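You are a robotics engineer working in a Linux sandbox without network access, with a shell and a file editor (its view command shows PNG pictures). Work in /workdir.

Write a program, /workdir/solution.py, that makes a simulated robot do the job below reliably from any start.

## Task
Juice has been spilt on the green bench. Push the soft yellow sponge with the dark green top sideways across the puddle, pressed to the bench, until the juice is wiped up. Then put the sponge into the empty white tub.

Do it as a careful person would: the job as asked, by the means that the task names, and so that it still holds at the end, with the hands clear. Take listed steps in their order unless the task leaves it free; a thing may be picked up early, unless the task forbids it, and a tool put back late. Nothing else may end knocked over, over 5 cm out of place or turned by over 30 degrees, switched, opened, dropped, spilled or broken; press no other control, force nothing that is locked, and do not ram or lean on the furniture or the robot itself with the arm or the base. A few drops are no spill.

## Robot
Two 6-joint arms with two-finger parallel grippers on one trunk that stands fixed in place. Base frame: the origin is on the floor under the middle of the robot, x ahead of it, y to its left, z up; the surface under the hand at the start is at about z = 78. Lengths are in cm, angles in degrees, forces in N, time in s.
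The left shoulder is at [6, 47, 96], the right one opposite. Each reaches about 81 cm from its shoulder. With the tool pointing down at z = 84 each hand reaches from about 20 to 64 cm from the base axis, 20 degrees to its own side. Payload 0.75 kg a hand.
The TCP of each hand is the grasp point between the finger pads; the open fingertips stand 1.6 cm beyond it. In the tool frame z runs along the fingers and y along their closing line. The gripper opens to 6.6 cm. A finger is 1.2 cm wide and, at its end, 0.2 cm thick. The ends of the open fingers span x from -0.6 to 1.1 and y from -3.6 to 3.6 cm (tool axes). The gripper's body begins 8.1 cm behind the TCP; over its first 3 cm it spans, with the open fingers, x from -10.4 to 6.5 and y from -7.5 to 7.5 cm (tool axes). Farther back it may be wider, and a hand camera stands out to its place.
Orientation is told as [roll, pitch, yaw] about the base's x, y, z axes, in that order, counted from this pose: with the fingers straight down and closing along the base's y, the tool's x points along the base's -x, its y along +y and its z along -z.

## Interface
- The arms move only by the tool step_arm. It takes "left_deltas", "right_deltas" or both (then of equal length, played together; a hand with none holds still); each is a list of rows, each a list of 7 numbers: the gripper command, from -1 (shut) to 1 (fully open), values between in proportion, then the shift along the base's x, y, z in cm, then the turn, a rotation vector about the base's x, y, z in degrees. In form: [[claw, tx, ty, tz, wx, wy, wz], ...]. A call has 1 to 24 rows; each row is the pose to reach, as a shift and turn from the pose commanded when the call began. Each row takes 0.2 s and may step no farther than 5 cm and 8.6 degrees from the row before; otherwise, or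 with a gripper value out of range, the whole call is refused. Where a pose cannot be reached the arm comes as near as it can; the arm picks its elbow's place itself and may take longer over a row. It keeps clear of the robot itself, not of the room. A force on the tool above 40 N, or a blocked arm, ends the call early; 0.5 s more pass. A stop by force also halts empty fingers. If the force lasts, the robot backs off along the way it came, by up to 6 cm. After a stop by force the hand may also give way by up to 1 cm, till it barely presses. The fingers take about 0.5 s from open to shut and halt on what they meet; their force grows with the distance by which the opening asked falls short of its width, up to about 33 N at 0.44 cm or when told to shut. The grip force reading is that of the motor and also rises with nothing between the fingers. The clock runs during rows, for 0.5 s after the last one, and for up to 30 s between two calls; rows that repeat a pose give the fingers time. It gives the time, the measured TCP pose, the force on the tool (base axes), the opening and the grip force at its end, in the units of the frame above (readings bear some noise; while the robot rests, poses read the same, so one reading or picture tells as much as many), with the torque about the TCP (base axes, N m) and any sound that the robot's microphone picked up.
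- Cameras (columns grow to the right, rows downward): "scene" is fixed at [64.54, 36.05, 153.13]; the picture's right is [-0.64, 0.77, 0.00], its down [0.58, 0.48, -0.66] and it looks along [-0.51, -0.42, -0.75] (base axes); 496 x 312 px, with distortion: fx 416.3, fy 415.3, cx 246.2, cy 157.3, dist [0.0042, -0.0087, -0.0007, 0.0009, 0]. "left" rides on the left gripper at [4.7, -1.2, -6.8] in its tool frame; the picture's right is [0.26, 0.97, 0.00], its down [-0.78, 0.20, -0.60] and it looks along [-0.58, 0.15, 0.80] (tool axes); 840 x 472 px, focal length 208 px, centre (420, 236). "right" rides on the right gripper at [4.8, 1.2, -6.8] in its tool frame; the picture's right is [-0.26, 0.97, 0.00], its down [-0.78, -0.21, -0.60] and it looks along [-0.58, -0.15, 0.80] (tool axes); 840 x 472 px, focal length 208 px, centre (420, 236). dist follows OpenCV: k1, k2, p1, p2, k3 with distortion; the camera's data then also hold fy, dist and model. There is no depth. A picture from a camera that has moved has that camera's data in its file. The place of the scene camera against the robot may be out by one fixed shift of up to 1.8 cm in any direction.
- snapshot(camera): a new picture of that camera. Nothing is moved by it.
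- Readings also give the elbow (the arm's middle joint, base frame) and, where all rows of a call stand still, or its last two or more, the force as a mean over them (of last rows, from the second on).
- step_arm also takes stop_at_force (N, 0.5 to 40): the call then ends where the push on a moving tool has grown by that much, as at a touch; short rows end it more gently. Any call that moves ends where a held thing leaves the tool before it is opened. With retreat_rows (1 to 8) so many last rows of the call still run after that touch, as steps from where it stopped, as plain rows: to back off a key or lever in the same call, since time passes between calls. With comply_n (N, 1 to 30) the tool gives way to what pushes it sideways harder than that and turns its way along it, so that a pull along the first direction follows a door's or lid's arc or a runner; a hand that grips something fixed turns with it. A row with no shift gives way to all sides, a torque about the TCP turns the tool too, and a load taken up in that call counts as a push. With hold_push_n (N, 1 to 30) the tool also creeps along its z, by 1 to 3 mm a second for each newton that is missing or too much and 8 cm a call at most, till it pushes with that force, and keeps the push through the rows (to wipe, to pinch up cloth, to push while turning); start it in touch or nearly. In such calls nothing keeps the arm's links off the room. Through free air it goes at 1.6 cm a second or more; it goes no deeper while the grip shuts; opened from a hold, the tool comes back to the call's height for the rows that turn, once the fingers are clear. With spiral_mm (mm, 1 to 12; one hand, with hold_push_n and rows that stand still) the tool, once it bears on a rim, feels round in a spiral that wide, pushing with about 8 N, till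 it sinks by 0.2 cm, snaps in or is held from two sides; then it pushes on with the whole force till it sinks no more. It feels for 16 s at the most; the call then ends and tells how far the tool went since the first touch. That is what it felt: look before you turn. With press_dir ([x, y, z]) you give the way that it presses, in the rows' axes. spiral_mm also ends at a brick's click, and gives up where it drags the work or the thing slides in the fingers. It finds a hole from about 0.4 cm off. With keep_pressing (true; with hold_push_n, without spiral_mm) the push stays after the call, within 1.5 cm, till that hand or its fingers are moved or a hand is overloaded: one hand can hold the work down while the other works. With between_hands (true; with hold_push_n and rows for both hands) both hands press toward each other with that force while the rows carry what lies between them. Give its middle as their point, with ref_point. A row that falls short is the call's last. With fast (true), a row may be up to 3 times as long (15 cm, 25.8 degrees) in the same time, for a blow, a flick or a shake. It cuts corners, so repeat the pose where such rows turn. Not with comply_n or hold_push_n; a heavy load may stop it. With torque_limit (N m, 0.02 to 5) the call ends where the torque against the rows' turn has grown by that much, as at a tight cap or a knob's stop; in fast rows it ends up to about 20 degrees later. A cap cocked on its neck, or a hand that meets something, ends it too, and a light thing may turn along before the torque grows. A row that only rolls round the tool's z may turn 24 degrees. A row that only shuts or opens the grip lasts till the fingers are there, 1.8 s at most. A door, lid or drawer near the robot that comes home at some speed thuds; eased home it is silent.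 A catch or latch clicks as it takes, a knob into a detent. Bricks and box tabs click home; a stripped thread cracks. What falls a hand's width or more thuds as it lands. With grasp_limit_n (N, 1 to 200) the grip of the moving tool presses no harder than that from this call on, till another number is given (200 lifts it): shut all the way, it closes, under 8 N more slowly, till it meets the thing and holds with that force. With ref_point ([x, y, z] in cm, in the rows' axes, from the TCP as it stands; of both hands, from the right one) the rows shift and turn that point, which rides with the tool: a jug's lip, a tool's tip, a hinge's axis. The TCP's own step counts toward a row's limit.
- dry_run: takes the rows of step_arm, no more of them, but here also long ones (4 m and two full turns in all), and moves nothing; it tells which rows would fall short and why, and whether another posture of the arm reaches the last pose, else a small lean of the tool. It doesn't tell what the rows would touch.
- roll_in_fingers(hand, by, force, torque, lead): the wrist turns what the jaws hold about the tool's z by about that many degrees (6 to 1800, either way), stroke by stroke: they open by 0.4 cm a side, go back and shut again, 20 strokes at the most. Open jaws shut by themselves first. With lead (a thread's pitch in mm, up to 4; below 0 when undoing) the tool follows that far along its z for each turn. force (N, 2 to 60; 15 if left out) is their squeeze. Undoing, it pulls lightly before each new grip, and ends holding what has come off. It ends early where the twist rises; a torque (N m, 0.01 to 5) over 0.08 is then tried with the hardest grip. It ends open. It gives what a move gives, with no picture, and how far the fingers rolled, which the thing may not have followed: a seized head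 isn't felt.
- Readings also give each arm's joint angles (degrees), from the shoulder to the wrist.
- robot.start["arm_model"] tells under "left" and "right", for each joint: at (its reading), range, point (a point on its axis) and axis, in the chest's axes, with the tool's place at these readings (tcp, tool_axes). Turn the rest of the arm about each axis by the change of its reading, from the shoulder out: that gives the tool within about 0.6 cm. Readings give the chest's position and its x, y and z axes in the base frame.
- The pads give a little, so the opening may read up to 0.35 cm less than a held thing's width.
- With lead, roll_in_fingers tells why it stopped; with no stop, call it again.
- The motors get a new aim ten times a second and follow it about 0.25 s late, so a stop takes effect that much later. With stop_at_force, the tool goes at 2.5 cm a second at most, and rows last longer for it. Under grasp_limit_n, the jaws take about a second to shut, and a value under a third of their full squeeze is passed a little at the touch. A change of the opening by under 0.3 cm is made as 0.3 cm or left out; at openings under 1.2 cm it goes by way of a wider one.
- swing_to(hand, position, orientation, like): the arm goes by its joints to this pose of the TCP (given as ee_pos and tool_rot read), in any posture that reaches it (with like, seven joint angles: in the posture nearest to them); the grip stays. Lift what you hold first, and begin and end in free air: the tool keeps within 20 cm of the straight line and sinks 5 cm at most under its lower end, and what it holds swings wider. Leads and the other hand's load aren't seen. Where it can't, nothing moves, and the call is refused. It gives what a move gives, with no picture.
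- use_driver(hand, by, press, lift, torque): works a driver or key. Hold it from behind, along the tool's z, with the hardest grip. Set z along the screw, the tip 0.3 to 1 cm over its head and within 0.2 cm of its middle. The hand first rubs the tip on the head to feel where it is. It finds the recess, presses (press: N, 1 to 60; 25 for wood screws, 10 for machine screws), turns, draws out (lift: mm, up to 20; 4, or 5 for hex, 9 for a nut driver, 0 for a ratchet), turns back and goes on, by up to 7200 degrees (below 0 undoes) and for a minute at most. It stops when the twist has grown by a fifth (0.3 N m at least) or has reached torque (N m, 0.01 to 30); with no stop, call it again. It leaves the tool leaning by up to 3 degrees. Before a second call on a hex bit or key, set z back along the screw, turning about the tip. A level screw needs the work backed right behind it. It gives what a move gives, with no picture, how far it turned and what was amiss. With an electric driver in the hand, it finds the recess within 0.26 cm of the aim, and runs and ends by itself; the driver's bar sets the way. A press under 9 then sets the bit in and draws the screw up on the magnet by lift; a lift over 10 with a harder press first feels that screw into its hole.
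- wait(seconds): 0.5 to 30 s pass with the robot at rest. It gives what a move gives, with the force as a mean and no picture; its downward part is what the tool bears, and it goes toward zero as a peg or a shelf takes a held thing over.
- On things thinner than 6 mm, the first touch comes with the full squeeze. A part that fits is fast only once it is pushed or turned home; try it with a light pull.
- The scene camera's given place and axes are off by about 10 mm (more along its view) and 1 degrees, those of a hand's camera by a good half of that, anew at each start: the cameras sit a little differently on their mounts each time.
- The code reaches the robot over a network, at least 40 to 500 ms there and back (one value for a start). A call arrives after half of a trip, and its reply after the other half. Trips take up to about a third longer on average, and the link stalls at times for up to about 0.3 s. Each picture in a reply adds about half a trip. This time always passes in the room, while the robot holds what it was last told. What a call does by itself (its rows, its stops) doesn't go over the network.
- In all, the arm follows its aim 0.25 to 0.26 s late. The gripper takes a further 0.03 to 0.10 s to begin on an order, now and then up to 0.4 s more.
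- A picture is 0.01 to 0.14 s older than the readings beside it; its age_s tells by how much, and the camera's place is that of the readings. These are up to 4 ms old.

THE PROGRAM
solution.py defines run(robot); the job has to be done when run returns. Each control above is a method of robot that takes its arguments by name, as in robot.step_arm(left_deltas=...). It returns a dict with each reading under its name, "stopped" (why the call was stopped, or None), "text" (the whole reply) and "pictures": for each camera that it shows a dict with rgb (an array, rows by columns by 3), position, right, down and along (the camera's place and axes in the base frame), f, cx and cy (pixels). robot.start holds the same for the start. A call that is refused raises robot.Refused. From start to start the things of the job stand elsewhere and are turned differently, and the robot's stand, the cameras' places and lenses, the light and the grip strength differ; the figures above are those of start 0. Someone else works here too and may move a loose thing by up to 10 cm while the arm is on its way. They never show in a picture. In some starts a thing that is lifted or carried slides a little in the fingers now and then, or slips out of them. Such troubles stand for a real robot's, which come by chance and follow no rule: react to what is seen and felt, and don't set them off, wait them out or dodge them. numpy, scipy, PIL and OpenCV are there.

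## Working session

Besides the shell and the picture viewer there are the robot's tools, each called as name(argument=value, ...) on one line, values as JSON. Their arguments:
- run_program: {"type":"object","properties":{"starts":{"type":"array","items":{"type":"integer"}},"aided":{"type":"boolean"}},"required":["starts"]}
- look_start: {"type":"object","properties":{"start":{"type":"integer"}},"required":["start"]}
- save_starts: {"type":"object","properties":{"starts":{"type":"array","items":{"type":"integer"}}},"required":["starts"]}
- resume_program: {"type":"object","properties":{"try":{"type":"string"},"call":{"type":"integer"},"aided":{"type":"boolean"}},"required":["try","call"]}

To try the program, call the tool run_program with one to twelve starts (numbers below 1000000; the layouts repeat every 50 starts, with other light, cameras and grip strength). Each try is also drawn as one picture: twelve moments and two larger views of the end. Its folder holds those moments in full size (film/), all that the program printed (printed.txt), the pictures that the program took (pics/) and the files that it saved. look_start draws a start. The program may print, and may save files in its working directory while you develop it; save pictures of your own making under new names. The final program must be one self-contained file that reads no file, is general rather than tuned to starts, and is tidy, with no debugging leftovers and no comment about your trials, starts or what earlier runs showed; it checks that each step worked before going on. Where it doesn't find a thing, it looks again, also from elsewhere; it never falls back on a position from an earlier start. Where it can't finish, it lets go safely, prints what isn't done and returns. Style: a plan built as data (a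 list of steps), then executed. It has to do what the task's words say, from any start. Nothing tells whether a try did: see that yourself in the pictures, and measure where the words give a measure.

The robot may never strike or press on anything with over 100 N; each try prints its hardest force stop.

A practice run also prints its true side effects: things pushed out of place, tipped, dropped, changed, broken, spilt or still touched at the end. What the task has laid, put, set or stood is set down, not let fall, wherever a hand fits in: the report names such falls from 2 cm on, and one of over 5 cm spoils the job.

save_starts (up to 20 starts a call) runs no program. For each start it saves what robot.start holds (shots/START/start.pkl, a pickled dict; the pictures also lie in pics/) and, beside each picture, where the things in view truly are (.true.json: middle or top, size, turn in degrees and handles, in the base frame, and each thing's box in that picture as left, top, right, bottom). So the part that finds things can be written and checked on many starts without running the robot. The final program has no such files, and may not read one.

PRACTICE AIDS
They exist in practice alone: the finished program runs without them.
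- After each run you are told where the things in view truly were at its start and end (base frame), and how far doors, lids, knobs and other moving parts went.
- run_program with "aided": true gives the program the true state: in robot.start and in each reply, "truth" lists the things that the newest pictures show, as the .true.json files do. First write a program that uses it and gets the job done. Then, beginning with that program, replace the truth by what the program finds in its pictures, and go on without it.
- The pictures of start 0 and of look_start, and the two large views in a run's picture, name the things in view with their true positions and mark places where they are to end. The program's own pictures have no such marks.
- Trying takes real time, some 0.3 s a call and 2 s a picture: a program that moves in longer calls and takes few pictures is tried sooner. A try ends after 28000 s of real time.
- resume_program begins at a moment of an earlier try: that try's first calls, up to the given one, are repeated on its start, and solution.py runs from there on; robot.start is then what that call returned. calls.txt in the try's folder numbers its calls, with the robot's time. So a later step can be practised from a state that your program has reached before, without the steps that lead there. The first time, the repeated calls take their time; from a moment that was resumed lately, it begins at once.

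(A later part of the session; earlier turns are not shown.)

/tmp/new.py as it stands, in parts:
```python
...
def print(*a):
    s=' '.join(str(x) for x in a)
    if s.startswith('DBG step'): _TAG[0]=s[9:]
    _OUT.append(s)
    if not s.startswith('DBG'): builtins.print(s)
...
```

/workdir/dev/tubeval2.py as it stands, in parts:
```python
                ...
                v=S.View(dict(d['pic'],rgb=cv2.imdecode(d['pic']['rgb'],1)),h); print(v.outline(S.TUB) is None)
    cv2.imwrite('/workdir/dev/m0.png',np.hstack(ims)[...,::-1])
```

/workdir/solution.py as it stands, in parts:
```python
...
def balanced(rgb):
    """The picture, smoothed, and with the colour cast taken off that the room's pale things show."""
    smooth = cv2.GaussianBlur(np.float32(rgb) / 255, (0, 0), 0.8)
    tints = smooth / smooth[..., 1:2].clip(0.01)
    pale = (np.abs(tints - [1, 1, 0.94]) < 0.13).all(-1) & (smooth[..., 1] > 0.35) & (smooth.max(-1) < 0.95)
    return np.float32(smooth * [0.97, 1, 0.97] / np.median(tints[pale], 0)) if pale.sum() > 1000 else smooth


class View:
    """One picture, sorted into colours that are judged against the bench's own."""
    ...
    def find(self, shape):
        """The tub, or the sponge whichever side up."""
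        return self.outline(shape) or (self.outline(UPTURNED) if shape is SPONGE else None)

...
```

```bash
cd /workdir; sed -n 58,280p src/c_job.py
```

```text
        self.clearances = signed_distances(taken & ~off_edge | self.tub)

    def room(self, points):
        """How far the points are from the bench's edge and from anything on it."""
        return cell_values(self.distances, points)

    def room_for_sponge(self, points, yaw, flanks=()):
        """The same for the sponge, and places that far to its sides, with the TCP at the points."""
        outline = [(along, across) for along in (-4.3, -2, 2, 4.3) for across in (-3, 0, 3)]
        outline += [(0, flank) for flank in flanks]
        return self.room(np.asarray(points)[..., None, :] + np.array(outline) @ frame(yaw)).min(-1)

    def room_for_hand(self, pose):
        """How far the low parts of the open hand are from anything on the bench."""
        points = pose[:3] + HAND_OUTLINE @ tool_axes(pose).T
        return cell_values(self.clearances, points[points[:, 2] < BENCH_Z + TUB.top + 0.8, :2]).min(initial=9.0)

    def free_stretch(self, line, yaw, opening):
        """The ends of the part of a line of points on which the held sponge meets nothing."""
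        room = self.room_for_sponge(line, yaw, np.array([-1, 1]) * (opening / 2 + 2.7))
        best = np.argmax(np.minimum(room, 1.0) - 0.01 * np.linalg.norm(line - line.mean(0), axis=1))
        stops = np.r_[-1, np.flatnonzero(room < min(1.0, room[best] - 0.5)), len(line)]
        return line[[stops[stops < best].max() + 1, stops[stops > best].min() - 1]]

    def detour(self, start, goal):
        """The point by way of which a low carry keeps farthest from other things."""
        ways = (start + goal) / 2 + np.mgrid[-10:11:2, -10:11:2].reshape(2, -1).T
        paths = np.concatenate([np.linspace(start, ways, 12), np.linspace(ways, goal, 12)])
        steps = np.linalg.norm(np.diff(paths, axis=0), axis=-1)
        return ways[(steps * (1 + (7.5 - self.room(paths[1:])).clip(0) ** 2)).sum(0).argmin()]


# ---------------------------------------------------------------- the job

HOVER_Z = BENCH_Z + SPONGE.top + FINGER_TIP + 2.2
GRIP_DEPTH = 2.1                # of the fingertips under the sponge's top
GRIP_OPENING = 3.8
GRIP_LEANS = LEANS[LEANS < 27]
EASY_LEAN = 16.0                # the most that a grasp leans unless the reach to the sponge demands it
GRIP_SETBACK = 0.9              # from the sponge's middle toward the end by which the fingers leave it
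# One finger's way in: its gap to the sponge's side, its depth, and the roll that keeps the other finger high.
ENTRY = [(0.8, -1.2, 20), (0.8, 0.3, 18), (0.5, 0.9, 16), (-0.1, 0.9, 14), (-0.4, 0.9, 10), (-1.0, 0.9, 0)]
SLIDE_OFF = 5.5                 # how far the open fingers slide along the sponge to be past its end
# How far back and up they go, stage by stage. The last stage brings back what was dragged along.
SLIDES_ON_BENCH = [(SLIDE_OFF, 0.0), (SLIDE_OFF + 1.8, 0.3), (0.0, 0.0)]
SLIDES_IN_TUB = [(SLIDE_OFF, 0.0), (0.0, 0.0)]
CARRY_LIFT, TUB_LIFT = 3.0, TUB.top + 2.0
TIPS_IN_TUB = 2.7               # the height at which the open fingers keep clear of the tub's rim
TUB_VANTAGES = [(-2, 0), (-9, -3), (-2, -6), (-2, 6), (-9, 5), (3, 0)]    # along and across the tub, to see it from
RUN_OUT = 3.8                   # of a stroke beyond the juice
DROPS = 0.1                     # cm² of orange that count as wiped up; a drop's rim and glint do not show orange


def finger_beside(hover, side, gap, depth, roll):
    """The pose that has one fingertip this far beside and under the top edge of the sponge below the hover pose."""
    beside = shifted(hover, -GRIP_SETBACK, side * (FULL_OPENING / 2 + gap))
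    return tip_pose(beside[:2], SPONGE.top - depth, hover[3], hover[4], -side * roll, side)


class Job:
    def __init__(self, robot):
        self.robot = robot
        readings = dict(robot.start)
        self.hands = {side: Hand(robot, side, readings) for side in ("left", "right")}
        self.roles = dict(self.hands)
        self.middle = np.array([self.hands["left"].shoulder[0] + 30, 0.0])
        self.bench = BenchMap()
        self.seen = {}          # the latest sighting of each shape
        self.site = None        # where the puddle lay
        self.juice = None       # outline points of the juice as last seen
        self.held_at = None     # the hand's pose when it took the sponge off the bench
        self.stowed = False     # whether the sponge was last seen in the tub

    def sponge_is_out(self):
        return not self.stowed

    # looking

    def look(self, hand):
        """The map is drawn by the wiping hand alone, so that it shares that hand's errors."""
        view = hand.view()
        if hand.side == "right":
            self.bench.add_view(view)
        return view

    def sight(self, hand, shape):
        view = self.look(hand)
        seen = view.find(shape)
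        print("DBG sight", shape.name, seen)
        if seen and seen.whole and np.linalg.norm(seen.xy - view.tcp[:2]) < 8:
            hand.learn(seen)
        return seen

    def note(self, shape, seen):
        self.seen[shape] = seen
        self.bench.add_thing(shape, seen)

    def guesses(self, hand, spot, last=None):
        """Places to look at: the last known one, what each camera suggests, then all within reach."""
        if last:
            yield last.xy
        for camera in (hand.side, "scene", *(side for side in self.hands if side != hand.side)):
            found = spot(View(self.robot.snapshot(camera=camera)["pictures"][camera], self.hands.get(camera)))
            if found:
                yield found.xy
        for radius, azimuth in ((42, 45), (56, 55), (56, 35), (40, 20), (64, 48)):
            yield hand.shoulder[:2] + radius * heading(-np.sign(hand.shoulder[1]) * azimuth)

    def search(self, hand, name, guesses, spot):
        """Look at each guess from above, and follow up what shows there until it is right under the camera."""
        for guess in guesses:
            for _ in range(3):
                pose = hand.pose_to_see(guess)
                if pose is None:
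                    break
                hand.travel(pose)
                found = spot()
                if not found:
                    break
                if np.linalg.norm(found.xy - guess) < 3 and found.whole:
                    return found
                guess = found.xy
        raise Trouble(f"the {name} was not found")

    def locate(self, hand, shape):
        guesses = self.guesses(hand, lambda view: view.find(shape), self.seen.get(shape))
        self.note(shape, self.search(hand, shape.name, guesses, lambda: self.sight(hand, shape)))

    def find_sponge(self, hand):
        self.locate(hand, SPONGE)

    def find_tub(self, hand):
        self.locate(hand, TUB)

    def watch_tub(self):
        """See from where the hands are whether the tub has been moved."""
        for hand in self.hands.values():
            seen = hand.view().find(TUB)
            print("DBG watch", hand.side, seen)
            if seen and seen.whole:
                if not seen.agrees(self.seen[TUB], 2.3, 8):
                    self.note(TUB, seen)
                return

    def look_into_tub(self, hand):
        self.find_tub(hand)
        tub, view = self.seen[TUB], hand.view()
        distance = TUB.distance(GRID, tub.xy, tub.yaw)
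        inside = view.area(view.green | view.yellow, TUB.top, distance < -1.0)
        on_rim = view.area(view.green | view.yellow, TUB.top, np.abs(distance + 0.5) < 0.3)
        print("DBG in tub", inside, on_rim)
        self.stowed = inside > 18 and on_rim < 2

    def check_stowed(self, hand):
        self.look_into_tub(hand)
        if not self.stowed:
            raise Trouble("the sponge does not lie in the tub")

    def survey_middle(self, hand):
        for pose in (make_pose(self.middle - [3, 7], LOOK_Z, 0), hand.pose_to_see(self.middle)):
            hand.travel(pose)
            self.look(hand)

    def find_juice(self, hand):
        puddle = self.search(hand, "puddle", self.guesses(hand, View.puddle), lambda: self.look(hand).puddle())
        self.site, self.juice = puddle.xy, puddle.outline
        self.bench.add_spill(puddle.outline)
        print("DBG puddle", puddle.xy, puddle.area)

    def check_dry(self, hand):
        hand.travel(hand.pose_to_see(self.site))
        sponge, view = self.seen[SPONGE], hand.view()
        hidden = view.area(view.black | view.green, 0.0, np.linalg.norm(GRID - self.site, axis=-1) < 4)
        print("DBG hidden", hidden)
        if hidden > 10:
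            raise Trouble("the place of the puddle is hidden")
        patches = [patch for patch in view.juice()
                   if np.linalg.norm(patch.xy - self.site) < 12 and self.bench.room([patch.xy])[0] > -0.5
                   and SPONGE.distance(patch.xy, sponge.xy, sponge.yaw) > 2]
        print("DBG left", [(patch.xy.round(1), round(patch.area, 2)) for patch in patches])
        if sum(patch.area for patch in patches) > DROPS:
            self.juice = np.concatenate([patch.outline for patch in patches])
            self.bench.add_spill(self.juice)
            raise Trouble("some juice is left")

    # taking and leaving the sponge

    def check_held(self, hand):
        if not hand.holds:
            raise Trouble(f"the sponge is not in the {hand.side} hand")

    def hover_over_sponge(self, hand, leans):
        """Come close over the sponge and follow it until it lies still."""
        for _ in range(7):
            before, rise = self.seen[SPONGE], hand.rise
            poses = (hand.pose_along(before.xy, HOVER_Z, before.yaw, leans, spare) for spare in (2.5, 0.0))
            pose = next((pose for pose in poses if pose is not None), None)
            if pose is None:
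                raise OutOfReach(f"the sponge is too far for the {hand.side} hand")
            hand.travel(pose, 0.7)
            seen = self.sight(hand, SPONGE)
            if not seen:
                break
            self.note(SPONGE, seen)
            if seen.whole and seen.agrees(before, 0.5, 4) and abs(seen.rise - rise) < 0.3:
                return make_pose(seen.xy, HOVER_Z, pose[3] + wrap(seen.yaw - pose[3], 180), pose[4])
        raise Trouble("the sponge did not stay under the hand")

    def room_to_enter(self, hover, side):
        stages = ENTRY[1], (ENTRY[-1][0], GRIP_DEPTH, 0)
        return min(self.bench.room_for_hand(finger_beside(hover, side, *stage)) for stage in stages)

    def take_to_wipe(self, hand):
        """Take the sponge with the lean that the reach to the juice demands, so that it will lie flat there."""
        lean = self.lean_to_reach(hand, self.juice, hand.azimuth(self.juice.mean(0)))
        self.take_sponge(hand, GRIP_LEANS[GRIP_LEANS >= min(lean - 6, EASY_LEAN)])

    def take_sponge(self, hand, leans=GRIP_LEANS):
        """The sponge only just fits the jaws: one finger goes down beside it and nudges it under the other."""
        hover = self.hover_over_sponge(hand, leans)

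        def merit(side):
            pose = finger_beside(hover, side, *ENTRY[0])
```

```bash
cd /workdir; ls runs/041_start309 runs/041_start309/pics; cat runs/041_start309/printed.txt; cat dev/tubeval.py; cat dev/spongeeval.py; ls shots; ls shots/0 shots/0/pics
```

```text
runs/041_start309:
calls.txt
film
film.png
pics
printed.txt
solution.py

runs/041_start309/pics:
000_left.json
000_left.png
000_right.json
000_right.png
000_scene.json
000_scene.png
001_right.json
001_right.png
003_right.json
003_right.png
006_left.json
006_left.png
007_scene.json
007_scene.png
009_left.json
009_left.png
012_left.json
012_left.png
013_right.json
013_right.png
015_left.json
015_left.png
018_left.json
018_left.png
021_left.json
021_left.png
023_left.json
023_left.png
026_left.json
026_left.png
028_left.json
028_left.png
035_left.json
035_left.png
036_scene.json
036_scene.png
038_left.json
038_left.png
041_left.json
041_left.png
042_right.json
042_right.png
044_left.json
044_left.png
047_left.json
047_left.png
050_left.json
050_left.png
052_left.json
052_left.png
055_left.json
055_left.png
057_left.json
057_left.png
060_left.json
060_left.png
066_left.json
066_left.png
069_left.json
069_left.png
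071_left.json
071_left.png
072_scene.json
072_scene.png
075_left.json
075_left.png
078_left.json
078_left.png
081_left.json
081_left.png
082_right.json
082_right.png
084_left.json
084_left.png
087_left.json
087_left.png
089_left.json
089_left.png
092_left.json
092_left.png
094_left.json
094_left.png
097_left.json
097_left.png
103_left.json
103_left.png
104_scene.json
104_scene.png
106_left.json
106_left.png
108_left.json
108_left.png
109_right.json
109_right.png
112_left.json
112_left.png
114_left.json
114_left.png
117_left.json
117_left.png
119_left.json
119_left.png
121_left.json
121_left.png
124_left.json
124_left.png
130_left.json
130_left.png
132_left.json
132_left.png
134_left.json
134_left.png
135_scene.json
135_scene.png
137_left.json
137_left.png
139_left.json
139_left.png
142_left.json
142_left.png
143_right.json
143_right.png
145_left.json
145_left.png
147_left.json
147_left.png
150_left.json
150_left.png
152_left.json
152_left.png
154_left.json
154_left.png
160_left.json
160_left.png
162_left.json
162_left.png
163_scene.json
163_scene.png
165_left.json
165_left.png
167_left.json
167_left.png
168_right.json
168_right.png
170_left.json
170_left.png
173_left.json
173_left.png
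175_left.json
175_left.png
177_left.json
177_left.png
179_left.json
179_left.png
182_left.json
182_left.png
187_left.json
187_left.png
188_scene.json
188_scene.png
190_left.json
190_left.png
192_left.json
192_left.png
193_right.json
193_right.png
195_left.json
195_left.png
197_left.json
197_left.png
200_left.json
200_left.png
202_left.json
202_left.png
204_left.json
204_left.png
210_left.json
210_left.png
212_left.json
212_left.png
214_left.json
214_left.png
215_scene.json
215_scene.png
217_left.json
217_left.png
219_left.json
219_left.png
221_left.json
221_left.png
222_right.json
222_right.png
224_left.json
224_left.png
227_left.json
227_left.png
229_left.json
229_left.png
231_left.json
231_left.png
233_left.json
233_left.png
235_left.json
235_left.png
241_left.json
241_left.png
242_scene.json
242_scene.png
244_left.json
244_left.png
246_left.json
246_left.png
247_right.json
247_right.png
249_left.json
249_left.png
251_left.json
251_left.png
253_left.json
253_left.png
256_left.json
256_left.png
258_left.json
258_left.png
260_left.json
260_left.png
262_left.json
262_left.png
267_left.json
267_left.png
269_scene.json
269_scene.png
271_left.json
271_left.png
273_left.json
273_left.png
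274_right.json
274_right.png
276_left.json
276_left.png
278_left.json
278_left.png
280_left.json
280_left.png
283_left.json
283_left.png
285_left.json
285_left.png
290_left.json
290_left.png
292_left.json
292_left.png
294_left.json
294_left.png
297_left.json
297_left.png
298_scene.json
298_scene.png
300_left.json
300_left.png
302_left.json
302_left.png
303_right.json
303_right.png
305_left.json
305_left.png
307_left.json
307_left.png
309_left.json
309_left.png
311_left.json
311_left.png
314_left.json
314_left.png
Could not find the tub: the white tub was not found.
Could not find the tub: the white tub was not found.
Could not find the tub: the white tub was not found.
Could not find the tub: the white tub was not found.
Could not find the tub: the white tub was not found.
Could not find the tub: the white tub was not found.
Could not find the tub: the white tub was not found.
Could not find the tub: the white tub was not found.
Could not find the tub: the white tub was not found.
Could not find the tub: the white tub was not found.
Could not find the tub: the white tub was not found.
Giving up. Not done: find the tub; clear the left hand; look for free bench; find the juice; find the sponge; take the sponge; wipe the juice up; see which hand is to take over; set the sponge down; check that the bench is dry; choose the hand for the tub; clear the other hand; look into the tub; find the sponge again; take the sponge up; put the sponge into the tub; check that the sponge is in the tub; withdraw.
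import sys,cv2,numpy as np,pickle,importlib.util
from multiprocessing import Pool
np.set_printoptions(suppress=True,linewidth=220,precision=2); cv2.setNumThreads(1)
def load(f,name):
    sp=importlib.util.spec_from_file_location(name,f); S=importlib.util.module_from_spec(sp); sys.modules[name]=S; sp.loader.exec_module(S); return S
M=[load('/workdir/dev/keep/v6_clean.py','s'),load('/workdir/dev/cand.py','t')]
D=pickle.load(open('/workdir/dev/tubset.pkl','rb'))
def one(i):
    d=D[i]; res=[]
    for S in M:
        h=S.Hand.__new__(S.Hand); h.read_tool=lambda:d['tool']; h.mount,h.tilt,h.rise,h.shoulder=d['mount'],d['tilt'],d['rise'],d['shoulder']; h.doubt=S.LATER_DOUBT if d['inhand'] else S.FIRST_DOUBT
        v=S.View(dict(d['pic'],rgb=cv2.imdecode(d['pic']['rgb'],1)),h); r=v.outline(S.TUB); res.append(r and np.r_[r.xy,r.yaw,r.coverage])
    return res
if __name__=='__main__':
    I=[i for i,d in enumerate(D) if d['inhand'] or i%3==0]; R=Pool(2).map(one,I)
    for ih in (True,False):
        X=[(D[i],r) for i,r in zip(I,R) if D[i]['inhand']==ih]; print('inhand',ih,len(X))
        for k in (0,1):
            ok=[(d,r[k]) for d,r in X if r[k] is not None]; e=np.array([np.linalg.norm(r[:2]-d['truth'][:2]) for d,r in ok if d['truth'] is not None])
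            print('  ',k,'found',len(ok),'cover',np.percentile([r[3] for d,r in ok],[5,25,50,75]),'err',np.percentile(e,[50,90,97,100]))
        for d,(a,b) in X:
            if (a is None)!=(b is None) or (a is not None and np.linalg.norm(a[:2]-b[:2])>0.3): print('     ',d['run'],d['n'],d['side'],a,b,d['truth'])
import sys,cv2,numpy as np,pickle,glob,re,importlib.util
from multiprocessing import Pool
np.set_printoptions(suppress=True,linewidth=220,precision=2); cv2.setNumThreads(1)
def load(f,name):
    sp=importlib.util.spec_from_file_location(name,f); S=importlib.util.module_from_spec(sp); sys.modules[name]=S; sp.loader.exec_module(S); return S
M=[load('/workdir/dev/keep/v6_clean.py','s'),load('/workdir/dev/cand.py','t')]
def one(r):
    L=pickle.load(open(r+'/log.pkl','rb')); tr=open(r+'/trace.txt').read(); out=[]
    if 'DBG LIVE' in tr: return []
    class R: start=L[0][3]
    rd=dict(R.start); H=[{s:S.Hand(R,s,rd) for s in('left','right')} for S in M]
    def cmp(n,s,p):
        res=[]
        for S,h in zip(M,H):
            v=S.View(p,h.get(s)); res.append([(x and np.r_[x.xy,x.yaw,x.coverage]) for x in ([v.find(S.SPONGE)]+([v.find(S.TUB)] if n==0 else []))])
        for a,b in zip(*res): out.append((r.split('/')[-1],n,s,a,b))
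    for s,p in R.start['pictures'].items(): cmp(0,s,p)
    for tag,k,n,x in L[1:]:
        rd.update({a:b for a,b in x.items() if a!='pictures'})
        if k is not None: continue
        after=tr[tr.index('#%d snap'%n):]; nxt=re.search(r'\n(DBG[^\n]*|  #[^\n]*)',after); nxt=nxt.group(1) if nxt else ''
        if nxt.startswith(('DBG sight sponge','DBG entry','DBG skew')):
            for s,p in x['pictures'].items(): cmp(n,s,dict(p,rgb=cv2.imdecode(p['rgb'],1)))
    return out
if __name__=='__main__':
    X=sum(Pool(2).map(one,[f[:-8] for f in sorted(glob.glob('/workdir/runs/0*/log.pkl')) if f.split('/')[3]>='025']),[]); print(len(X),sum(x[3] is not None for x in X),sum(x[4] is not None for x in X))
    for r,n,s,a,b in X:
        if (a is None)!=(b is None) or (a is not None and (np.linalg.norm(a[:2]-b[:2])>0.15 or (a[3]>0.55)!=(b[3]>0.55))): print(r,n,s,a,b)
0
1
10
11
12
13
14
15
16
17
18
19
2
3
4
5
6
7
8
9
shots/0:
pics
start.pkl

shots/0/pics:
000_left.json
000_left.png
000_left.true.json
000_right.json
000_right.png
000_right.true.json
000_scene.json
000_scene.png
000_scene.true.json
```

View /workdir/runs/041_start309/pics/006_left.png

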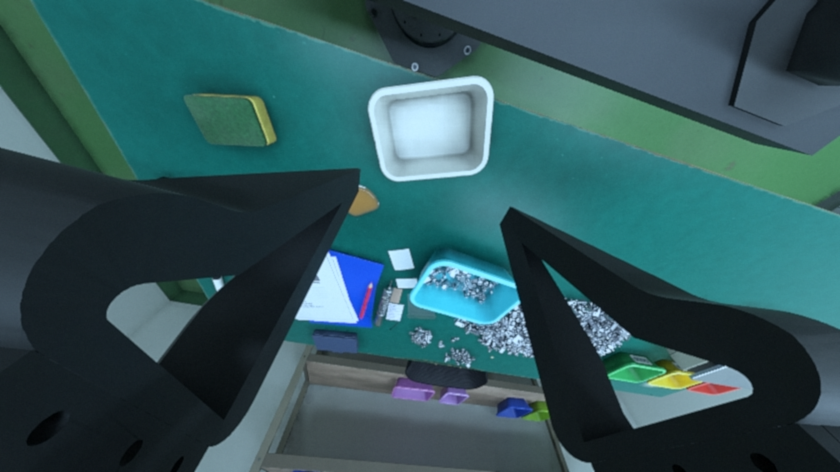

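```bash
cd /workdir; cat runs/041_start309/pics/006_left.json; cat > dev/cast.py <<'E'
import sys,cv2,numpy as np,json,importlib.util
from PIL import Image
np.set_printoptions(suppress=True,linewidth=220,precision=3)
def load(f,name):
    sp=importlib.util.spec_from_file_location(name,f); S=importlib.util.module_from_spec(sp); sys.modules[name]=S; sp.loader.exec_module(S); return S
S=load(sys.argv[1],'s')
rows=[]
for f in sys.argv[2:]:
    p=json.load(open(f+'.json')); p['rgb']=np.array(Image.open(f+'.png').convert('RGB'))
    p={**p, **p.get('camera',{})} if isinstance(p.get('camera'),dict) else p
    v=S.View(p)
    b=S.balanced(p['rgb'])
    sm=cv2.GaussianBlur(np.float32(p['rgb'])/255,(0,0),0.8)
    print(f,'gain',np.median((b/sm.clip(1e-3)).reshape(-1,3),0),'tub',v.find(S.TUB))
    m=np.zeros(p['rgb'].shape,np.uint8)
    for k,c in (('robot',(60,60,60)),('black',(20,20,20)),('bench',(0,120,120)),('floor',(120,160,60)),('green',(0,200,0)),('yellow',(255,255,0)),('orange',(255,128,0)),('white',(255,255,255))): m[getattr(v,k)]=c
    rows.append(cv2.resize(np.hstack([np.uint8(b.clip(0,1)*255),m]),(1680,472)))
Image.fromarray(np.vstack(rows)).save('dev/m0.png')
E
python3 dev/cast.py solution.py runs/041_start309/pics/006_left runs/041_start309/pics/009_left runs/041_start309/pics/015_left
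```

```text
{"position": [23.08, 6.89, 115.58], "right": [-0.2567, 0.9663, 0.0145], "down": [0.7798, 0.1983, 0.5938], "along": [0.571, 0.1638, -0.8044], "f": 208.3, "cx": 420.0, "cy": 236.0, "age_s": 0.106}runs/041_start309/pics/006_left gain [1.036 1.    0.97 ] tub None
runs/041_start309/pics/009_left gain [1.015 1.    0.98 ] tub Sighting(shape=Shape(name='white tub', length=16.6, width=12.55, corner=2.6, top=5.45, skirt=0.6, band=1.7), xy=array([24.868,  7.576]), yaw=np.float64(19.614141139035965), coverage=0.3611111111111111, tilt=array([0., 0.]), rise=np.float64(0.0))
runs/041_start309/pics/015_left gain [1.022 1.    0.981] tub None
```

View /workdir/dev/m0.png

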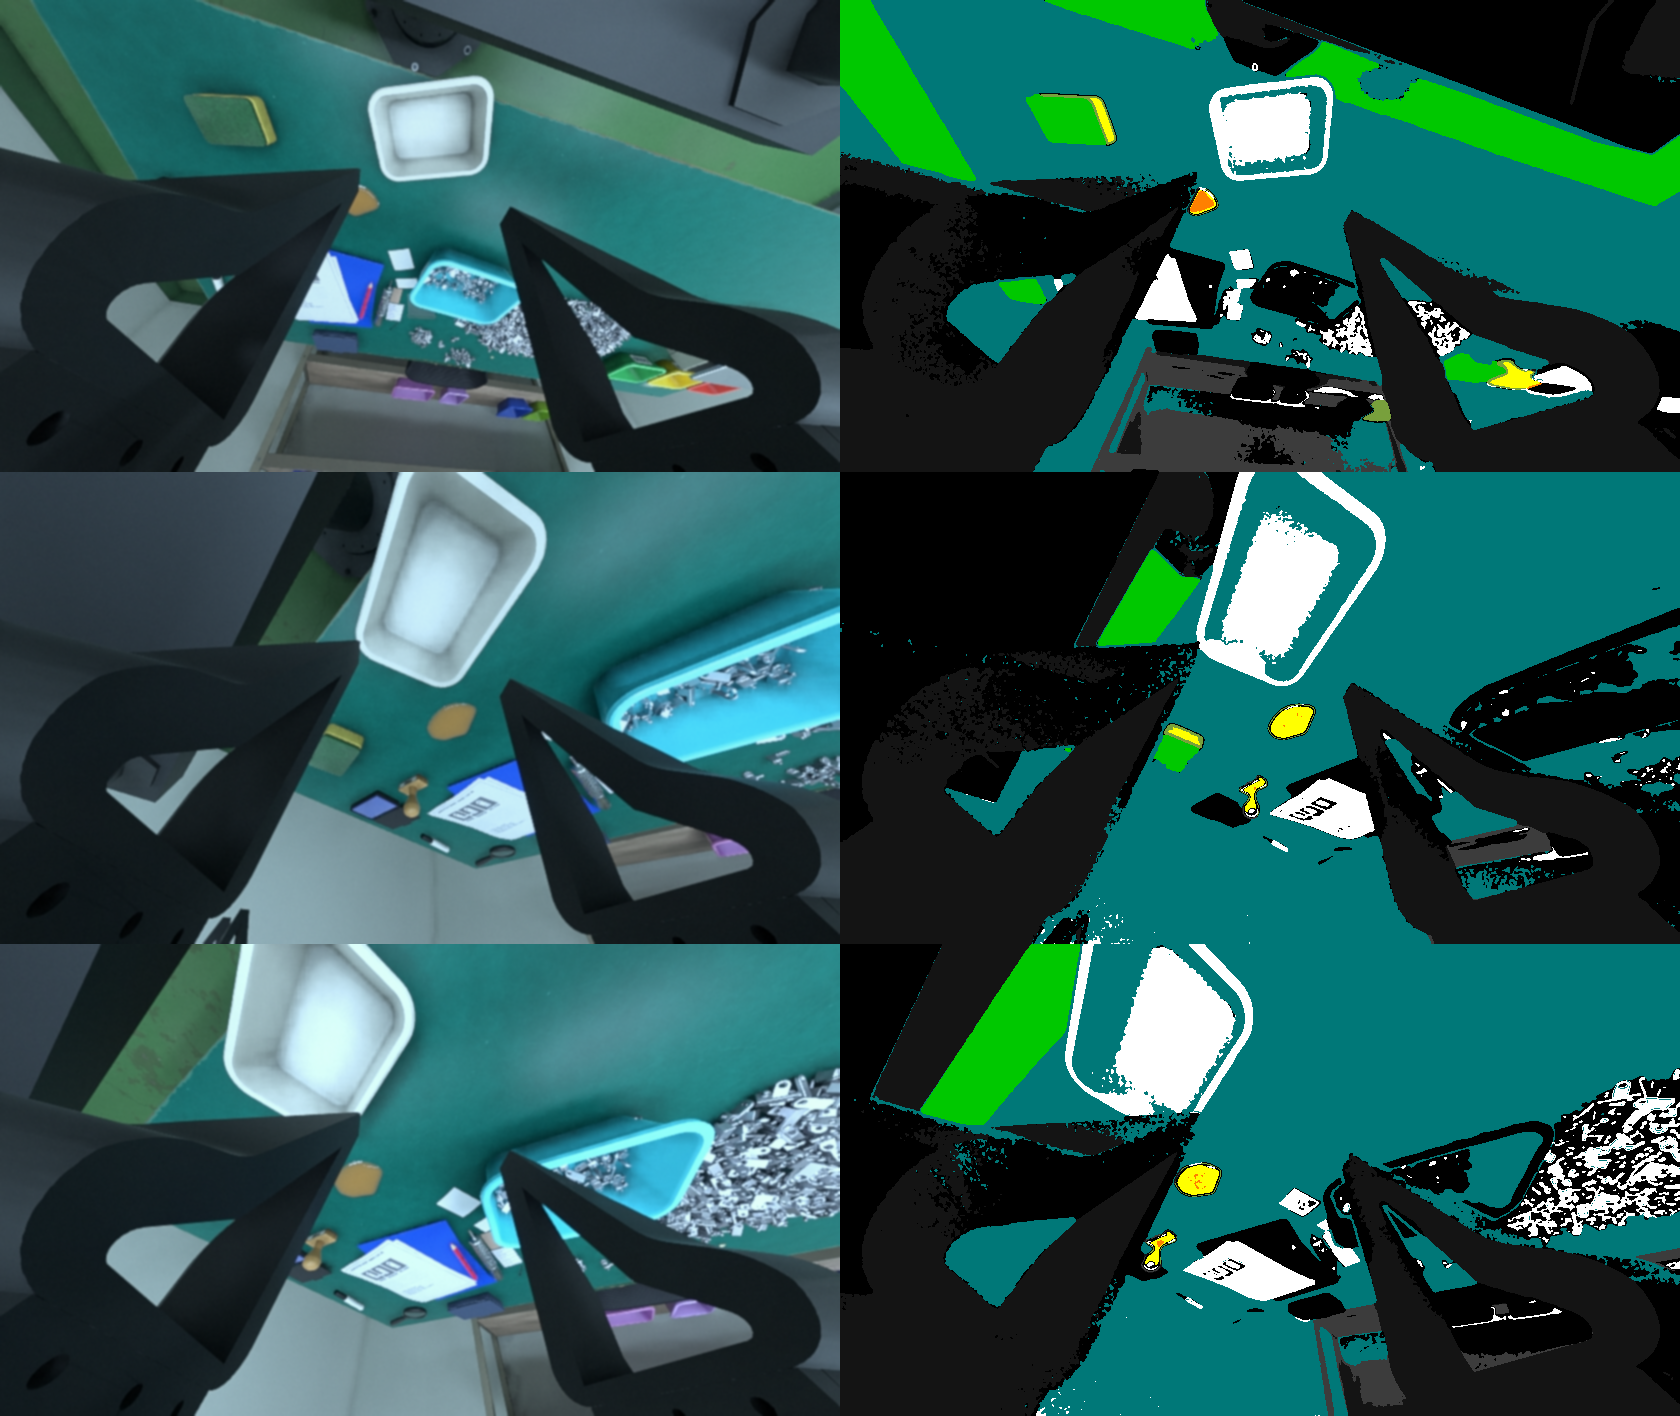

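save_starts(starts=[1000,1001,1002,1003,1004,1005,1006,1007,1008,1009,1010,1011,1012,1013,1014,1015,1016,1017,1018,1019])

```text
shots/1000: start.pkl, pics/000_scene.true.json, pics/000_right.true.json, pics/000_left.true.json
shots/1001: start.pkl, pics/000_scene.true.json, pics/000_right.true.json, pics/000_left.true.json
shots/1002: start.pkl, pics/000_scene.true.json, pics/000_right.true.json, pics/000_left.true.json
shots/1003: start.pkl, pics/000_scene.true.json, pics/000_right.true.json, pics/000_left.true.json
shots/1004: start.pkl, pics/000_scene.true.json, pics/000_right.true.json, pics/000_left.true.json
shots/1005: start.pkl, pics/000_scene.true.json, pics/000_right.true.json, pics/000_left.true.json
shots/1006: start.pkl, pics/000_scene.true.json, pics/000_right.true.json, pics/000_left.true.json
shots/1007: start.pkl, pics/000_scene.true.json, pics/000_right.true.json, pics/000_left.true.json
shots/1008: start.pkl, pics/000_scene.true.json, pics/000_right.true.json, pics/000_left.true.json
shots/1009: start.pkl, pics/000_scene.true.json, pics/000_right.true.json, pics/000_left.true.json
shots/1010: start.pkl, pics/000_scene.true.json, pics/000_right.true.json, pics/000_left.true.json
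shots/1011: start.pkl, pics/000_scene.true.json, pics/000_right.true.json, pics/000_left.true.json
shots/1012: start.pkl, pics/000_scene.true.json, pics/000_right.true.json, pics/000_left.true.json
shots/1013: start.pkl, pics/000_scene.true.json, pics/000_right.true.json, pics/000_left.true.json
shots/1014: start.pkl, pics/000_scene.true.json, pics/000_right.true.json, pics/000_left.true.json
shots/1015: start.pkl, pics/000_scene.true.json, pics/000_right.true.json, pics/000_left.true.json
shots/1016: start.pkl, pics/000_scene.true.json, pics/000_right.true.json, pics/000_left.true.json
shots/1017: start.pkl, pics/000_scene.true.json, pics/000_right.true.json, pics/000_left.true.json
shots/1018: start.pkl, pics/000_scene.true.json, pics/000_right.true.json, pics/000_left.true.json
shots/1019: start.pkl, pics/000_scene.true.json, pics/000_right.true.json, pics/000_left.true.json
```

```bash
cd /workdir; cat shots/0/pics/000_left.true.json | head -c 2500; df -h . | tail -1
```

```text
{"time_s": 0.0, "things": [{"name": "sponge", "centre": [36.5, -14.4, 79.6], "corners": [[32.6, -10.7, 78.3], [34.6, -19.4, 78.3], [40.4, -18.1, 78.3], [38.5, -9.4, 79.7]], "top_z": 81.2, "box": [134, 38, 244, 108]}, {"name": "spare tub", "centre": [35.2, 17.9, 80.7], "size": [16.4, 12.4, 5.5], "yaw": 39.0, "tilt": 0, "foot_top_z": [78.0, 83.5], "box": [359, 85, 463, 211]}, {"name": "rubber stamp", "centre": [54.0, -20.0, 81.9], "size": [6.2, 3.2, 7.8], "yaw": -90.0, "tilt": 0, "foot_top_z": [78.0, 85.8], "handles": [[54.0, -20.0, 84.1]], "box": [160, 162, 186, 168]}, {"name": "ink pad", "centre": [54.6, -34.0, 78.9], "size": [11.0, 7.6, 1.8], "yaw": 90.0, "tilt": 0, "foot_top_z": [78.0, 79.8], "box": [32, 114, 139, 169]}, {"name": "ink pad lid", "centre": [62.0, -34.0, 79.5], "handles": [[66.1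, -34.0, 79.5]], "moves": "turns", "axis": [0.0, 1.0, 0.0], "pivot": [58.2, -34.0, 79.6], "now": 180.0, "shut_open": [0.0, 180.0], "box": [59, 162, 85, 170]}, {"name": "hinge lug", "centre": [55.8, 26.1, 80.1], "size": [2.8, 2.1, 1.6], "yaw": -62.0, "tilt": 125, "foot_top_z": [78.3, 81.9]}, {"name": "hinge lug", "centre": [58.1, 22.4, 80.3], "size": [2.8, 2.1, 1.6], "yaw": -43.0, "tilt": 56, "foot_top_z": [78.7, 81.8], "box": [394, 253, 407, 261]}, {"name": "hinge lug", "centre": [57.9, 18.1, 79.2], "size": [2.8, 2.1, 1.6], "yaw": -18.0, "tilt": 0, "foot_top_z": [78.4, 80.0], "box": [381, 245, 390, 254]}, {"name": "hinge lug", "centre": [56.0, 29.5, 80.0], "size": [2.8, 2.1, 1.6], "yaw": 118.0, "tilt": 36, "foot_top_z": [78.3, 81.6]}, {"name": "hinge lug", "centre": [58.4, 21.5, 79.4], "size": [2.8, 2.1, 1.6], "yaw": 1.0, "tilt": 90, "foot_top_z": [78.4, 80.5], "box": [392, 251, 401, 260]}, {"name": "hinge lug", "centre": [59.0, 17.7, 79.5], "size": [2.8, 2.1, 1.6], "yaw": 93.0, "tilt": 21, "foot_top_z": [78.2, 80.9], "box": [373, 247, 387, 256]}, {"name": "hinge lug", "centre": [59.0, 18.1, 79.8], "size": [2.8, 2.1, 1.6], "yaw": 178.0, "tilt": 134, "foot_top_z": [78.1, 81.5], "box": [376, 254, 388, 261]}, {"name": "turquoise parts tub", "centre": [59.7, 25.8, 81.7], "size": [24.3, 16.8, 7.5], "yaw": 82.0, "tilt": 0, "foot_top_z": [78.0, 85.5], "box": [349, 230, 473, 318]}, {"name": "hinge lug", "centre": [59.7, 19.7, 79.8], "size": [2.8, 2.1, 1.6], "yaw": 20.0, "tilt": 90, "foot_top_z": [78.4, 81.2], "box": [386, 253, 393, 264]}, {"name": "hinge lug", "centre": [58.9, 22.6, 78.6], "size": [2.8, 2.1, 1.6], "yaw": 169.0, "tilt": 143, "foot_top_z": [76.9, 80.2], "box":/dev/vda        252G  8.5G   73G  11% /
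```

save_starts(starts=[1020,1021,1022,1023,1024,1025,1026,1027,1028,1029,1030,1031,1032,1033,1034,1035,1036,1037,1038,1039])

```text
shots/1020: start.pkl, pics/000_scene.true.json, pics/000_right.true.json, pics/000_left.true.json
shots/1021: start.pkl, pics/000_scene.true.json, pics/000_right.true.json, pics/000_left.true.json
shots/1022: start.pkl, pics/000_scene.true.json, pics/000_right.true.json, pics/000_left.true.json
shots/1023: start.pkl, pics/000_scene.true.json, pics/000_right.true.json, pics/000_left.true.json
shots/1024: start.pkl, pics/000_scene.true.json, pics/000_right.true.json, pics/000_left.true.json
shots/1025: start.pkl, pics/000_scene.true.json, pics/000_right.true.json, pics/000_left.true.json
shots/1026: start.pkl, pics/000_scene.true.json, pics/000_right.true.json, pics/000_left.true.json
shots/1027: start.pkl, pics/000_scene.true.json, pics/000_right.true.json, pics/000_left.true.json
shots/1028: start.pkl, pics/000_scene.true.json, pics/000_right.true.json, pics/000_left.true.json
shots/1029: start.pkl, pics/000_scene.true.json, pics/000_right.true.json, pics/000_left.true.json
shots/1030: start.pkl, pics/000_scene.true.json, pics/000_right.true.json, pics/000_left.true.json
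shots/1031: start.pkl, pics/000_scene.true.json, pics/000_right.true.json, pics/000_left.true.json
shots/1032: start.pkl, pics/000_scene.true.json, pics/000_right.true.json, pics/000_left.true.json
shots/1033: start.pkl, pics/000_scene.true.json, pics/000_right.true.json, pics/000_left.true.json
shots/1034: start.pkl, pics/000_scene.true.json, pics/000_right.true.json, pics/000_left.true.json
shots/1035: start.pkl, pics/000_scene.true.json, pics/000_right.true.json, pics/000_left.true.json
shots/1036: start.pkl, pics/000_scene.true.json, pics/000_right.true.json, pics/000_left.true.json
shots/1037: start.pkl, pics/000_scene.true.json, pics/000_right.true.json, pics/000_left.true.json
shots/1038: start.pkl, pics/000_scene.true.json, pics/000_right.true.json, pics/000_left.true.json
shots/1039: start.pkl, pics/000_scene.true.json, pics/000_right.true.json, pics/000_left.true.json
```

save_starts(starts=[1040,1041,1042,1043,1044,1045,1046,1047,1048,1049,1050,1051,1052,1053,1054,1055,1056,1057,1058,1059])

```text
shots/1040: start.pkl, pics/000_scene.true.json, pics/000_right.true.json, pics/000_left.true.json
shots/1041: start.pkl, pics/000_scene.true.json, pics/000_right.true.json, pics/000_left.true.json
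shots/1042: start.pkl, pics/000_scene.true.json, pics/000_right.true.json, pics/000_left.true.json
shots/1043: start.pkl, pics/000_scene.true.json, pics/000_right.true.json, pics/000_left.true.json
shots/1044: start.pkl, pics/000_scene.true.json, pics/000_right.true.json, pics/000_left.true.json
shots/1045: start.pkl, pics/000_scene.true.json, pics/000_right.true.json, pics/000_left.true.json
shots/1046: start.pkl, pics/000_scene.true.json, pics/000_right.true.json, pics/000_left.true.json
shots/1047: start.pkl, pics/000_scene.true.json, pics/000_right.true.json, pics/000_left.true.json
shots/1048: start.pkl, pics/000_scene.true.json, pics/000_right.true.json, pics/000_left.true.json
shots/1049: start.pkl, pics/000_scene.true.json, pics/000_right.true.json, pics/000_left.true.json
shots/1050: start.pkl, pics/000_scene.true.json, pics/000_right.true.json, pics/000_left.true.json
shots/1051: start.pkl, pics/000_scene.true.json, pics/000_right.true.json, pics/000_left.true.json
shots/1052: start.pkl, pics/000_scene.true.json, pics/000_right.true.json, pics/000_left.true.json
shots/1053: start.pkl, pics/000_scene.true.json, pics/000_right.true.json, pics/000_left.true.json
shots/1054: start.pkl, pics/000_scene.true.json, pics/000_right.true.json, pics/000_left.true.json
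shots/1055: start.pkl, pics/000_scene.true.json, pics/000_right.true.json, pics/000_left.true.json
shots/1056: start.pkl, pics/000_scene.true.json, pics/000_right.true.json, pics/000_left.true.json
shots/1057: start.pkl, pics/000_scene.true.json, pics/000_right.true.json, pics/000_left.true.json
shots/1058: start.pkl, pics/000_scene.true.json, pics/000_right.true.json, pics/000_left.true.json
shots/1059: start.pkl, pics/000_scene.true.json, pics/000_right.true.json, pics/000_left.true.json
```

save_starts(starts=[1060,1061,1062,1063,1064,1065,1066,1067,1068,1069,1070,1071,1072,1073,1074,1075,1076,1077,1078,1079])

```text
shots/1060: start.pkl, pics/000_scene.true.json, pics/000_right.true.json, pics/000_left.true.json
shots/1061: start.pkl, pics/000_scene.true.json, pics/000_right.true.json, pics/000_left.true.json
shots/1062: start.pkl, pics/000_scene.true.json, pics/000_right.true.json, pics/000_left.true.json
shots/1063: start.pkl, pics/000_scene.true.json, pics/000_right.true.json, pics/000_left.true.json
shots/1064: start.pkl, pics/000_scene.true.json, pics/000_right.true.json, pics/000_left.true.json
shots/1065: start.pkl, pics/000_scene.true.json, pics/000_right.true.json, pics/000_left.true.json
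shots/1066: start.pkl, pics/000_scene.true.json, pics/000_right.true.json, pics/000_left.true.json
shots/1067: start.pkl, pics/000_scene.true.json, pics/000_right.true.json, pics/000_left.true.json
shots/1068: start.pkl, pics/000_scene.true.json, pics/000_right.true.json, pics/000_left.true.json
shots/1069: start.pkl, pics/000_scene.true.json, pics/000_right.true.json, pics/000_left.true.json
shots/1070: start.pkl, pics/000_scene.true.json, pics/000_right.true.json, pics/000_left.true.json
shots/1071: start.pkl, pics/000_scene.true.json, pics/000_right.true.json, pics/000_left.true.json
shots/1072: start.pkl, pics/000_scene.true.json, pics/000_right.true.json, pics/000_left.true.json
shots/1073: start.pkl, pics/000_scene.true.json, pics/000_right.true.json, pics/000_left.true.json
shots/1074: start.pkl, pics/000_scene.true.json, pics/000_right.true.json, pics/000_left.true.json
shots/1075: start.pkl, pics/000_scene.true.json, pics/000_right.true.json, pics/000_left.true.json
shots/1076: start.pkl, pics/000_scene.true.json, pics/000_right.true.json, pics/000_left.true.json
shots/1077: start.pkl, pics/000_scene.true.json, pics/000_right.true.json, pics/000_left.true.json
shots/1078: start.pkl, pics/000_scene.true.json, pics/000_right.true.json, pics/000_left.true.json
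shots/1079: start.pkl, pics/000_scene.true.json, pics/000_right.true.json, pics/000_left.true.json
```

save_starts(starts=[1080,1081,1082,1083,1084,1085,1086,1087,1088,1089,1090,1091,1092,1093,1094,1095,1096,1097,1098,1099])

```text
shots/1080: start.pkl, pics/000_scene.true.json, pics/000_right.true.json, pics/000_left.true.json
shots/1081: start.pkl, pics/000_scene.true.json, pics/000_right.true.json, pics/000_left.true.json
shots/1082: start.pkl, pics/000_scene.true.json, pics/000_right.true.json, pics/000_left.true.json
shots/1083: start.pkl, pics/000_scene.true.json, pics/000_right.true.json, pics/000_left.true.json
shots/1084: start.pkl, pics/000_scene.true.json, pics/000_right.true.json, pics/000_left.true.json
shots/1085: start.pkl, pics/000_scene.true.json, pics/000_right.true.json, pics/000_left.true.json
shots/1086: start.pkl, pics/000_scene.true.json, pics/000_right.true.json, pics/000_left.true.json
shots/1087: start.pkl, pics/000_scene.true.json, pics/000_right.true.json, pics/000_left.true.json
shots/1088: start.pkl, pics/000_scene.true.json, pics/000_right.true.json, pics/000_left.true.json
shots/1089: start.pkl, pics/000_scene.true.json, pics/000_right.true.json, pics/000_left.true.json
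shots/1090: start.pkl, pics/000_scene.true.json, pics/000_right.true.json, pics/000_left.true.json
shots/1091: start.pkl, pics/000_scene.true.json, pics/000_right.true.json, pics/000_left.true.json
shots/1092: start.pkl, pics/000_scene.true.json, pics/000_right.true.json, pics/000_left.true.json
shots/1093: start.pkl, pics/000_scene.true.json, pics/000_right.true.json, pics/000_left.true.json
shots/1094: start.pkl, pics/000_scene.true.json, pics/000_right.true.json, pics/000_left.true.json
shots/1095: start.pkl, pics/000_scene.true.json, pics/000_right.true.json, pics/000_left.true.json
shots/1096: start.pkl, pics/000_scene.true.json, pics/000_right.true.json, pics/000_left.true.json
shots/1097: start.pkl, pics/000_scene.true.json, pics/000_right.true.json, pics/000_left.true.json
shots/1098: start.pkl, pics/000_scene.true.json, pics/000_right.true.json, pics/000_left.true.json
shots/1099: start.pkl, pics/000_scene.true.json, pics/000_right.true.json, pics/000_left.true.json
```

save_starts(starts=[1100,1101,1102,1103,1104,1105,1106,1107,1108,1109,1110,1111,1112,1113,1114,1115,1116,1117,1118,1119])

```text
shots/1100: start.pkl, pics/000_scene.true.json, pics/000_right.true.json, pics/000_left.true.json
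shots/1101: start.pkl, pics/000_scene.true.json, pics/000_right.true.json, pics/000_left.true.json
shots/1102: start.pkl, pics/000_scene.true.json, pics/000_right.true.json, pics/000_left.true.json
shots/1103: start.pkl, pics/000_scene.true.json, pics/000_right.true.json, pics/000_left.true.json
shots/1104: start.pkl, pics/000_scene.true.json, pics/000_right.true.json, pics/000_left.true.json
shots/1105: start.pkl, pics/000_scene.true.json, pics/000_right.true.json, pics/000_left.true.json
shots/1106: start.pkl, pics/000_scene.true.json, pics/000_right.true.json, pics/000_left.true.json
shots/1107: start.pkl, pics/000_scene.true.json, pics/000_right.true.json, pics/000_left.true.json
shots/1108: start.pkl, pics/000_scene.true.json, pics/000_right.true.json, pics/000_left.true.json
shots/1109: start.pkl, pics/000_scene.true.json, pics/000_right.true.json, pics/000_left.true.json
shots/1110: start.pkl, pics/000_scene.true.json, pics/000_right.true.json, pics/000_left.true.json
shots/1111: start.pkl, pics/000_scene.true.json, pics/000_right.true.json, pics/000_left.true.json
shots/1112: start.pkl, pics/000_scene.true.json, pics/000_right.true.json, pics/000_left.true.json
shots/1113: start.pkl, pics/000_scene.true.json, pics/000_right.true.json, pics/000_left.true.json
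shots/1114: start.pkl, pics/000_scene.true.json, pics/000_right.true.json, pics/000_left.true.json
shots/1115: start.pkl, pics/000_scene.true.json, pics/000_right.true.json, pics/000_left.true.json
shots/1116: start.pkl, pics/000_scene.true.json, pics/000_right.true.json, pics/000_left.true.json
shots/1117: start.pkl, pics/000_scene.true.json, pics/000_right.true.json, pics/000_left.true.json
shots/1118: start.pkl, pics/000_scene.true.json, pics/000_right.true.json, pics/000_left.true.json
shots/1119: start.pkl, pics/000_scene.true.json, pics/000_right.true.json, pics/000_left.true.json
```

save_starts(starts=[1120,1121,1122,1123,1124,1125,1126,1127,1128,1129,1130,1131,1132,1133,1134,1135,1136,1137,1138,1139])

```text
shots/1120: start.pkl, pics/000_scene.true.json, pics/000_right.true.json, pics/000_left.true.json
shots/1121: start.pkl, pics/000_scene.true.json, pics/000_right.true.json, pics/000_left.true.json
shots/1122: start.pkl, pics/000_scene.true.json, pics/000_right.true.json, pics/000_left.true.json
shots/1123: start.pkl, pics/000_scene.true.json, pics/000_right.true.json, pics/000_left.true.json
shots/1124: start.pkl, pics/000_scene.true.json, pics/000_right.true.json, pics/000_left.true.json
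shots/1125: start.pkl, pics/000_scene.true.json, pics/000_right.true.json, pics/000_left.true.json
shots/1126: start.pkl, pics/000_scene.true.json, pics/000_right.true.json, pics/000_left.true.json
shots/1127: start.pkl, pics/000_scene.true.json, pics/000_right.true.json, pics/000_left.true.json
shots/1128: start.pkl, pics/000_scene.true.json, pics/000_right.true.json, pics/000_left.true.json
shots/1129: start.pkl, pics/000_scene.true.json, pics/000_right.true.json, pics/000_left.true.json
shots/1130: start.pkl, pics/000_scene.true.json, pics/000_right.true.json, pics/000_left.true.json
shots/1131: start.pkl, pics/000_scene.true.json, pics/000_right.true.json, pics/000_left.true.json
shots/1132: start.pkl, pics/000_scene.true.json, pics/000_right.true.json, pics/000_left.true.json
shots/1133: start.pkl, pics/000_scene.true.json, pics/000_right.true.json, pics/000_left.true.json
shots/1134: start.pkl, pics/000_scene.true.json, pics/000_right.true.json, pics/000_left.true.json
shots/1135: start.pkl, pics/000_scene.true.json, pics/000_right.true.json, pics/000_left.true.json
shots/1136: start.pkl, pics/000_scene.true.json, pics/000_right.true.json, pics/000_left.true.json
shots/1137: start.pkl, pics/000_scene.true.json, pics/000_right.true.json, pics/000_left.true.json
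shots/1138: start.pkl, pics/000_scene.true.json, pics/000_right.true.json, pics/000_left.true.json
shots/1139: start.pkl, pics/000_scene.true.json, pics/000_right.true.json, pics/000_left.true.json
```

save_starts(starts=[1140,1141,1142,1143,1144,1145,1146,1147,1148,1149,1150,1151,1152,1153,1154,1155,1156,1157,1158,309])

```text
shots/1140: start.pkl, pics/000_scene.true.json, pics/000_right.true.json, pics/000_left.true.json
shots/1141: start.pkl, pics/000_scene.true.json, pics/000_right.true.json, pics/000_left.true.json
shots/1142: start.pkl, pics/000_scene.true.json, pics/000_right.true.json, pics/000_left.true.json
shots/1143: start.pkl, pics/000_scene.true.json, pics/000_right.true.json, pics/000_left.true.json
shots/1144: start.pkl, pics/000_scene.true.json, pics/000_right.true.json, pics/000_left.true.json
shots/1145: start.pkl, pics/000_scene.true.json, pics/000_right.true.json, pics/000_left.true.json
shots/1146: start.pkl, pics/000_scene.true.json, pics/000_right.true.json, pics/000_left.true.json
shots/1147: start.pkl, pics/000_scene.true.json, pics/000_right.true.json, pics/000_left.true.json
shots/1148: start.pkl, pics/000_scene.true.json, pics/000_right.true.json, pics/000_left.true.json
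shots/1149: start.pkl, pics/000_scene.true.json, pics/000_right.true.json, pics/000_left.true.json
shots/1150: start.pkl, pics/000_scene.true.json, pics/000_right.true.json, pics/000_left.true.json
shots/1151: start.pkl, pics/000_scene.true.json, pics/000_right.true.json, pics/000_left.true.json
shots/1152: start.pkl, pics/000_scene.true.json, pics/000_right.true.json, pics/000_left.true.json
shots/1153: start.pkl, pics/000_scene.true.json, pics/000_right.true.json, pics/000_left.true.json
shots/1154: start.pkl, pics/000_scene.true.json, pics/000_right.true.json, pics/000_left.true.json
shots/1155: start.pkl, pics/000_scene.true.json, pics/000_right.true.json, pics/000_left.true.json
shots/1156: start.pkl, pics/000_scene.true.json, pics/000_right.true.json, pics/000_left.true.json
shots/1157: start.pkl, pics/000_scene.true.json, pics/000_right.true.json, pics/000_left.true.json
shots/1158: start.pkl, pics/000_scene.true.json, pics/000_right.true.json, pics/000_left.true.json
shots/309: start.pkl, pics/000_scene.true.json, pics/000_right.true.json, pics/000_left.true.json
```

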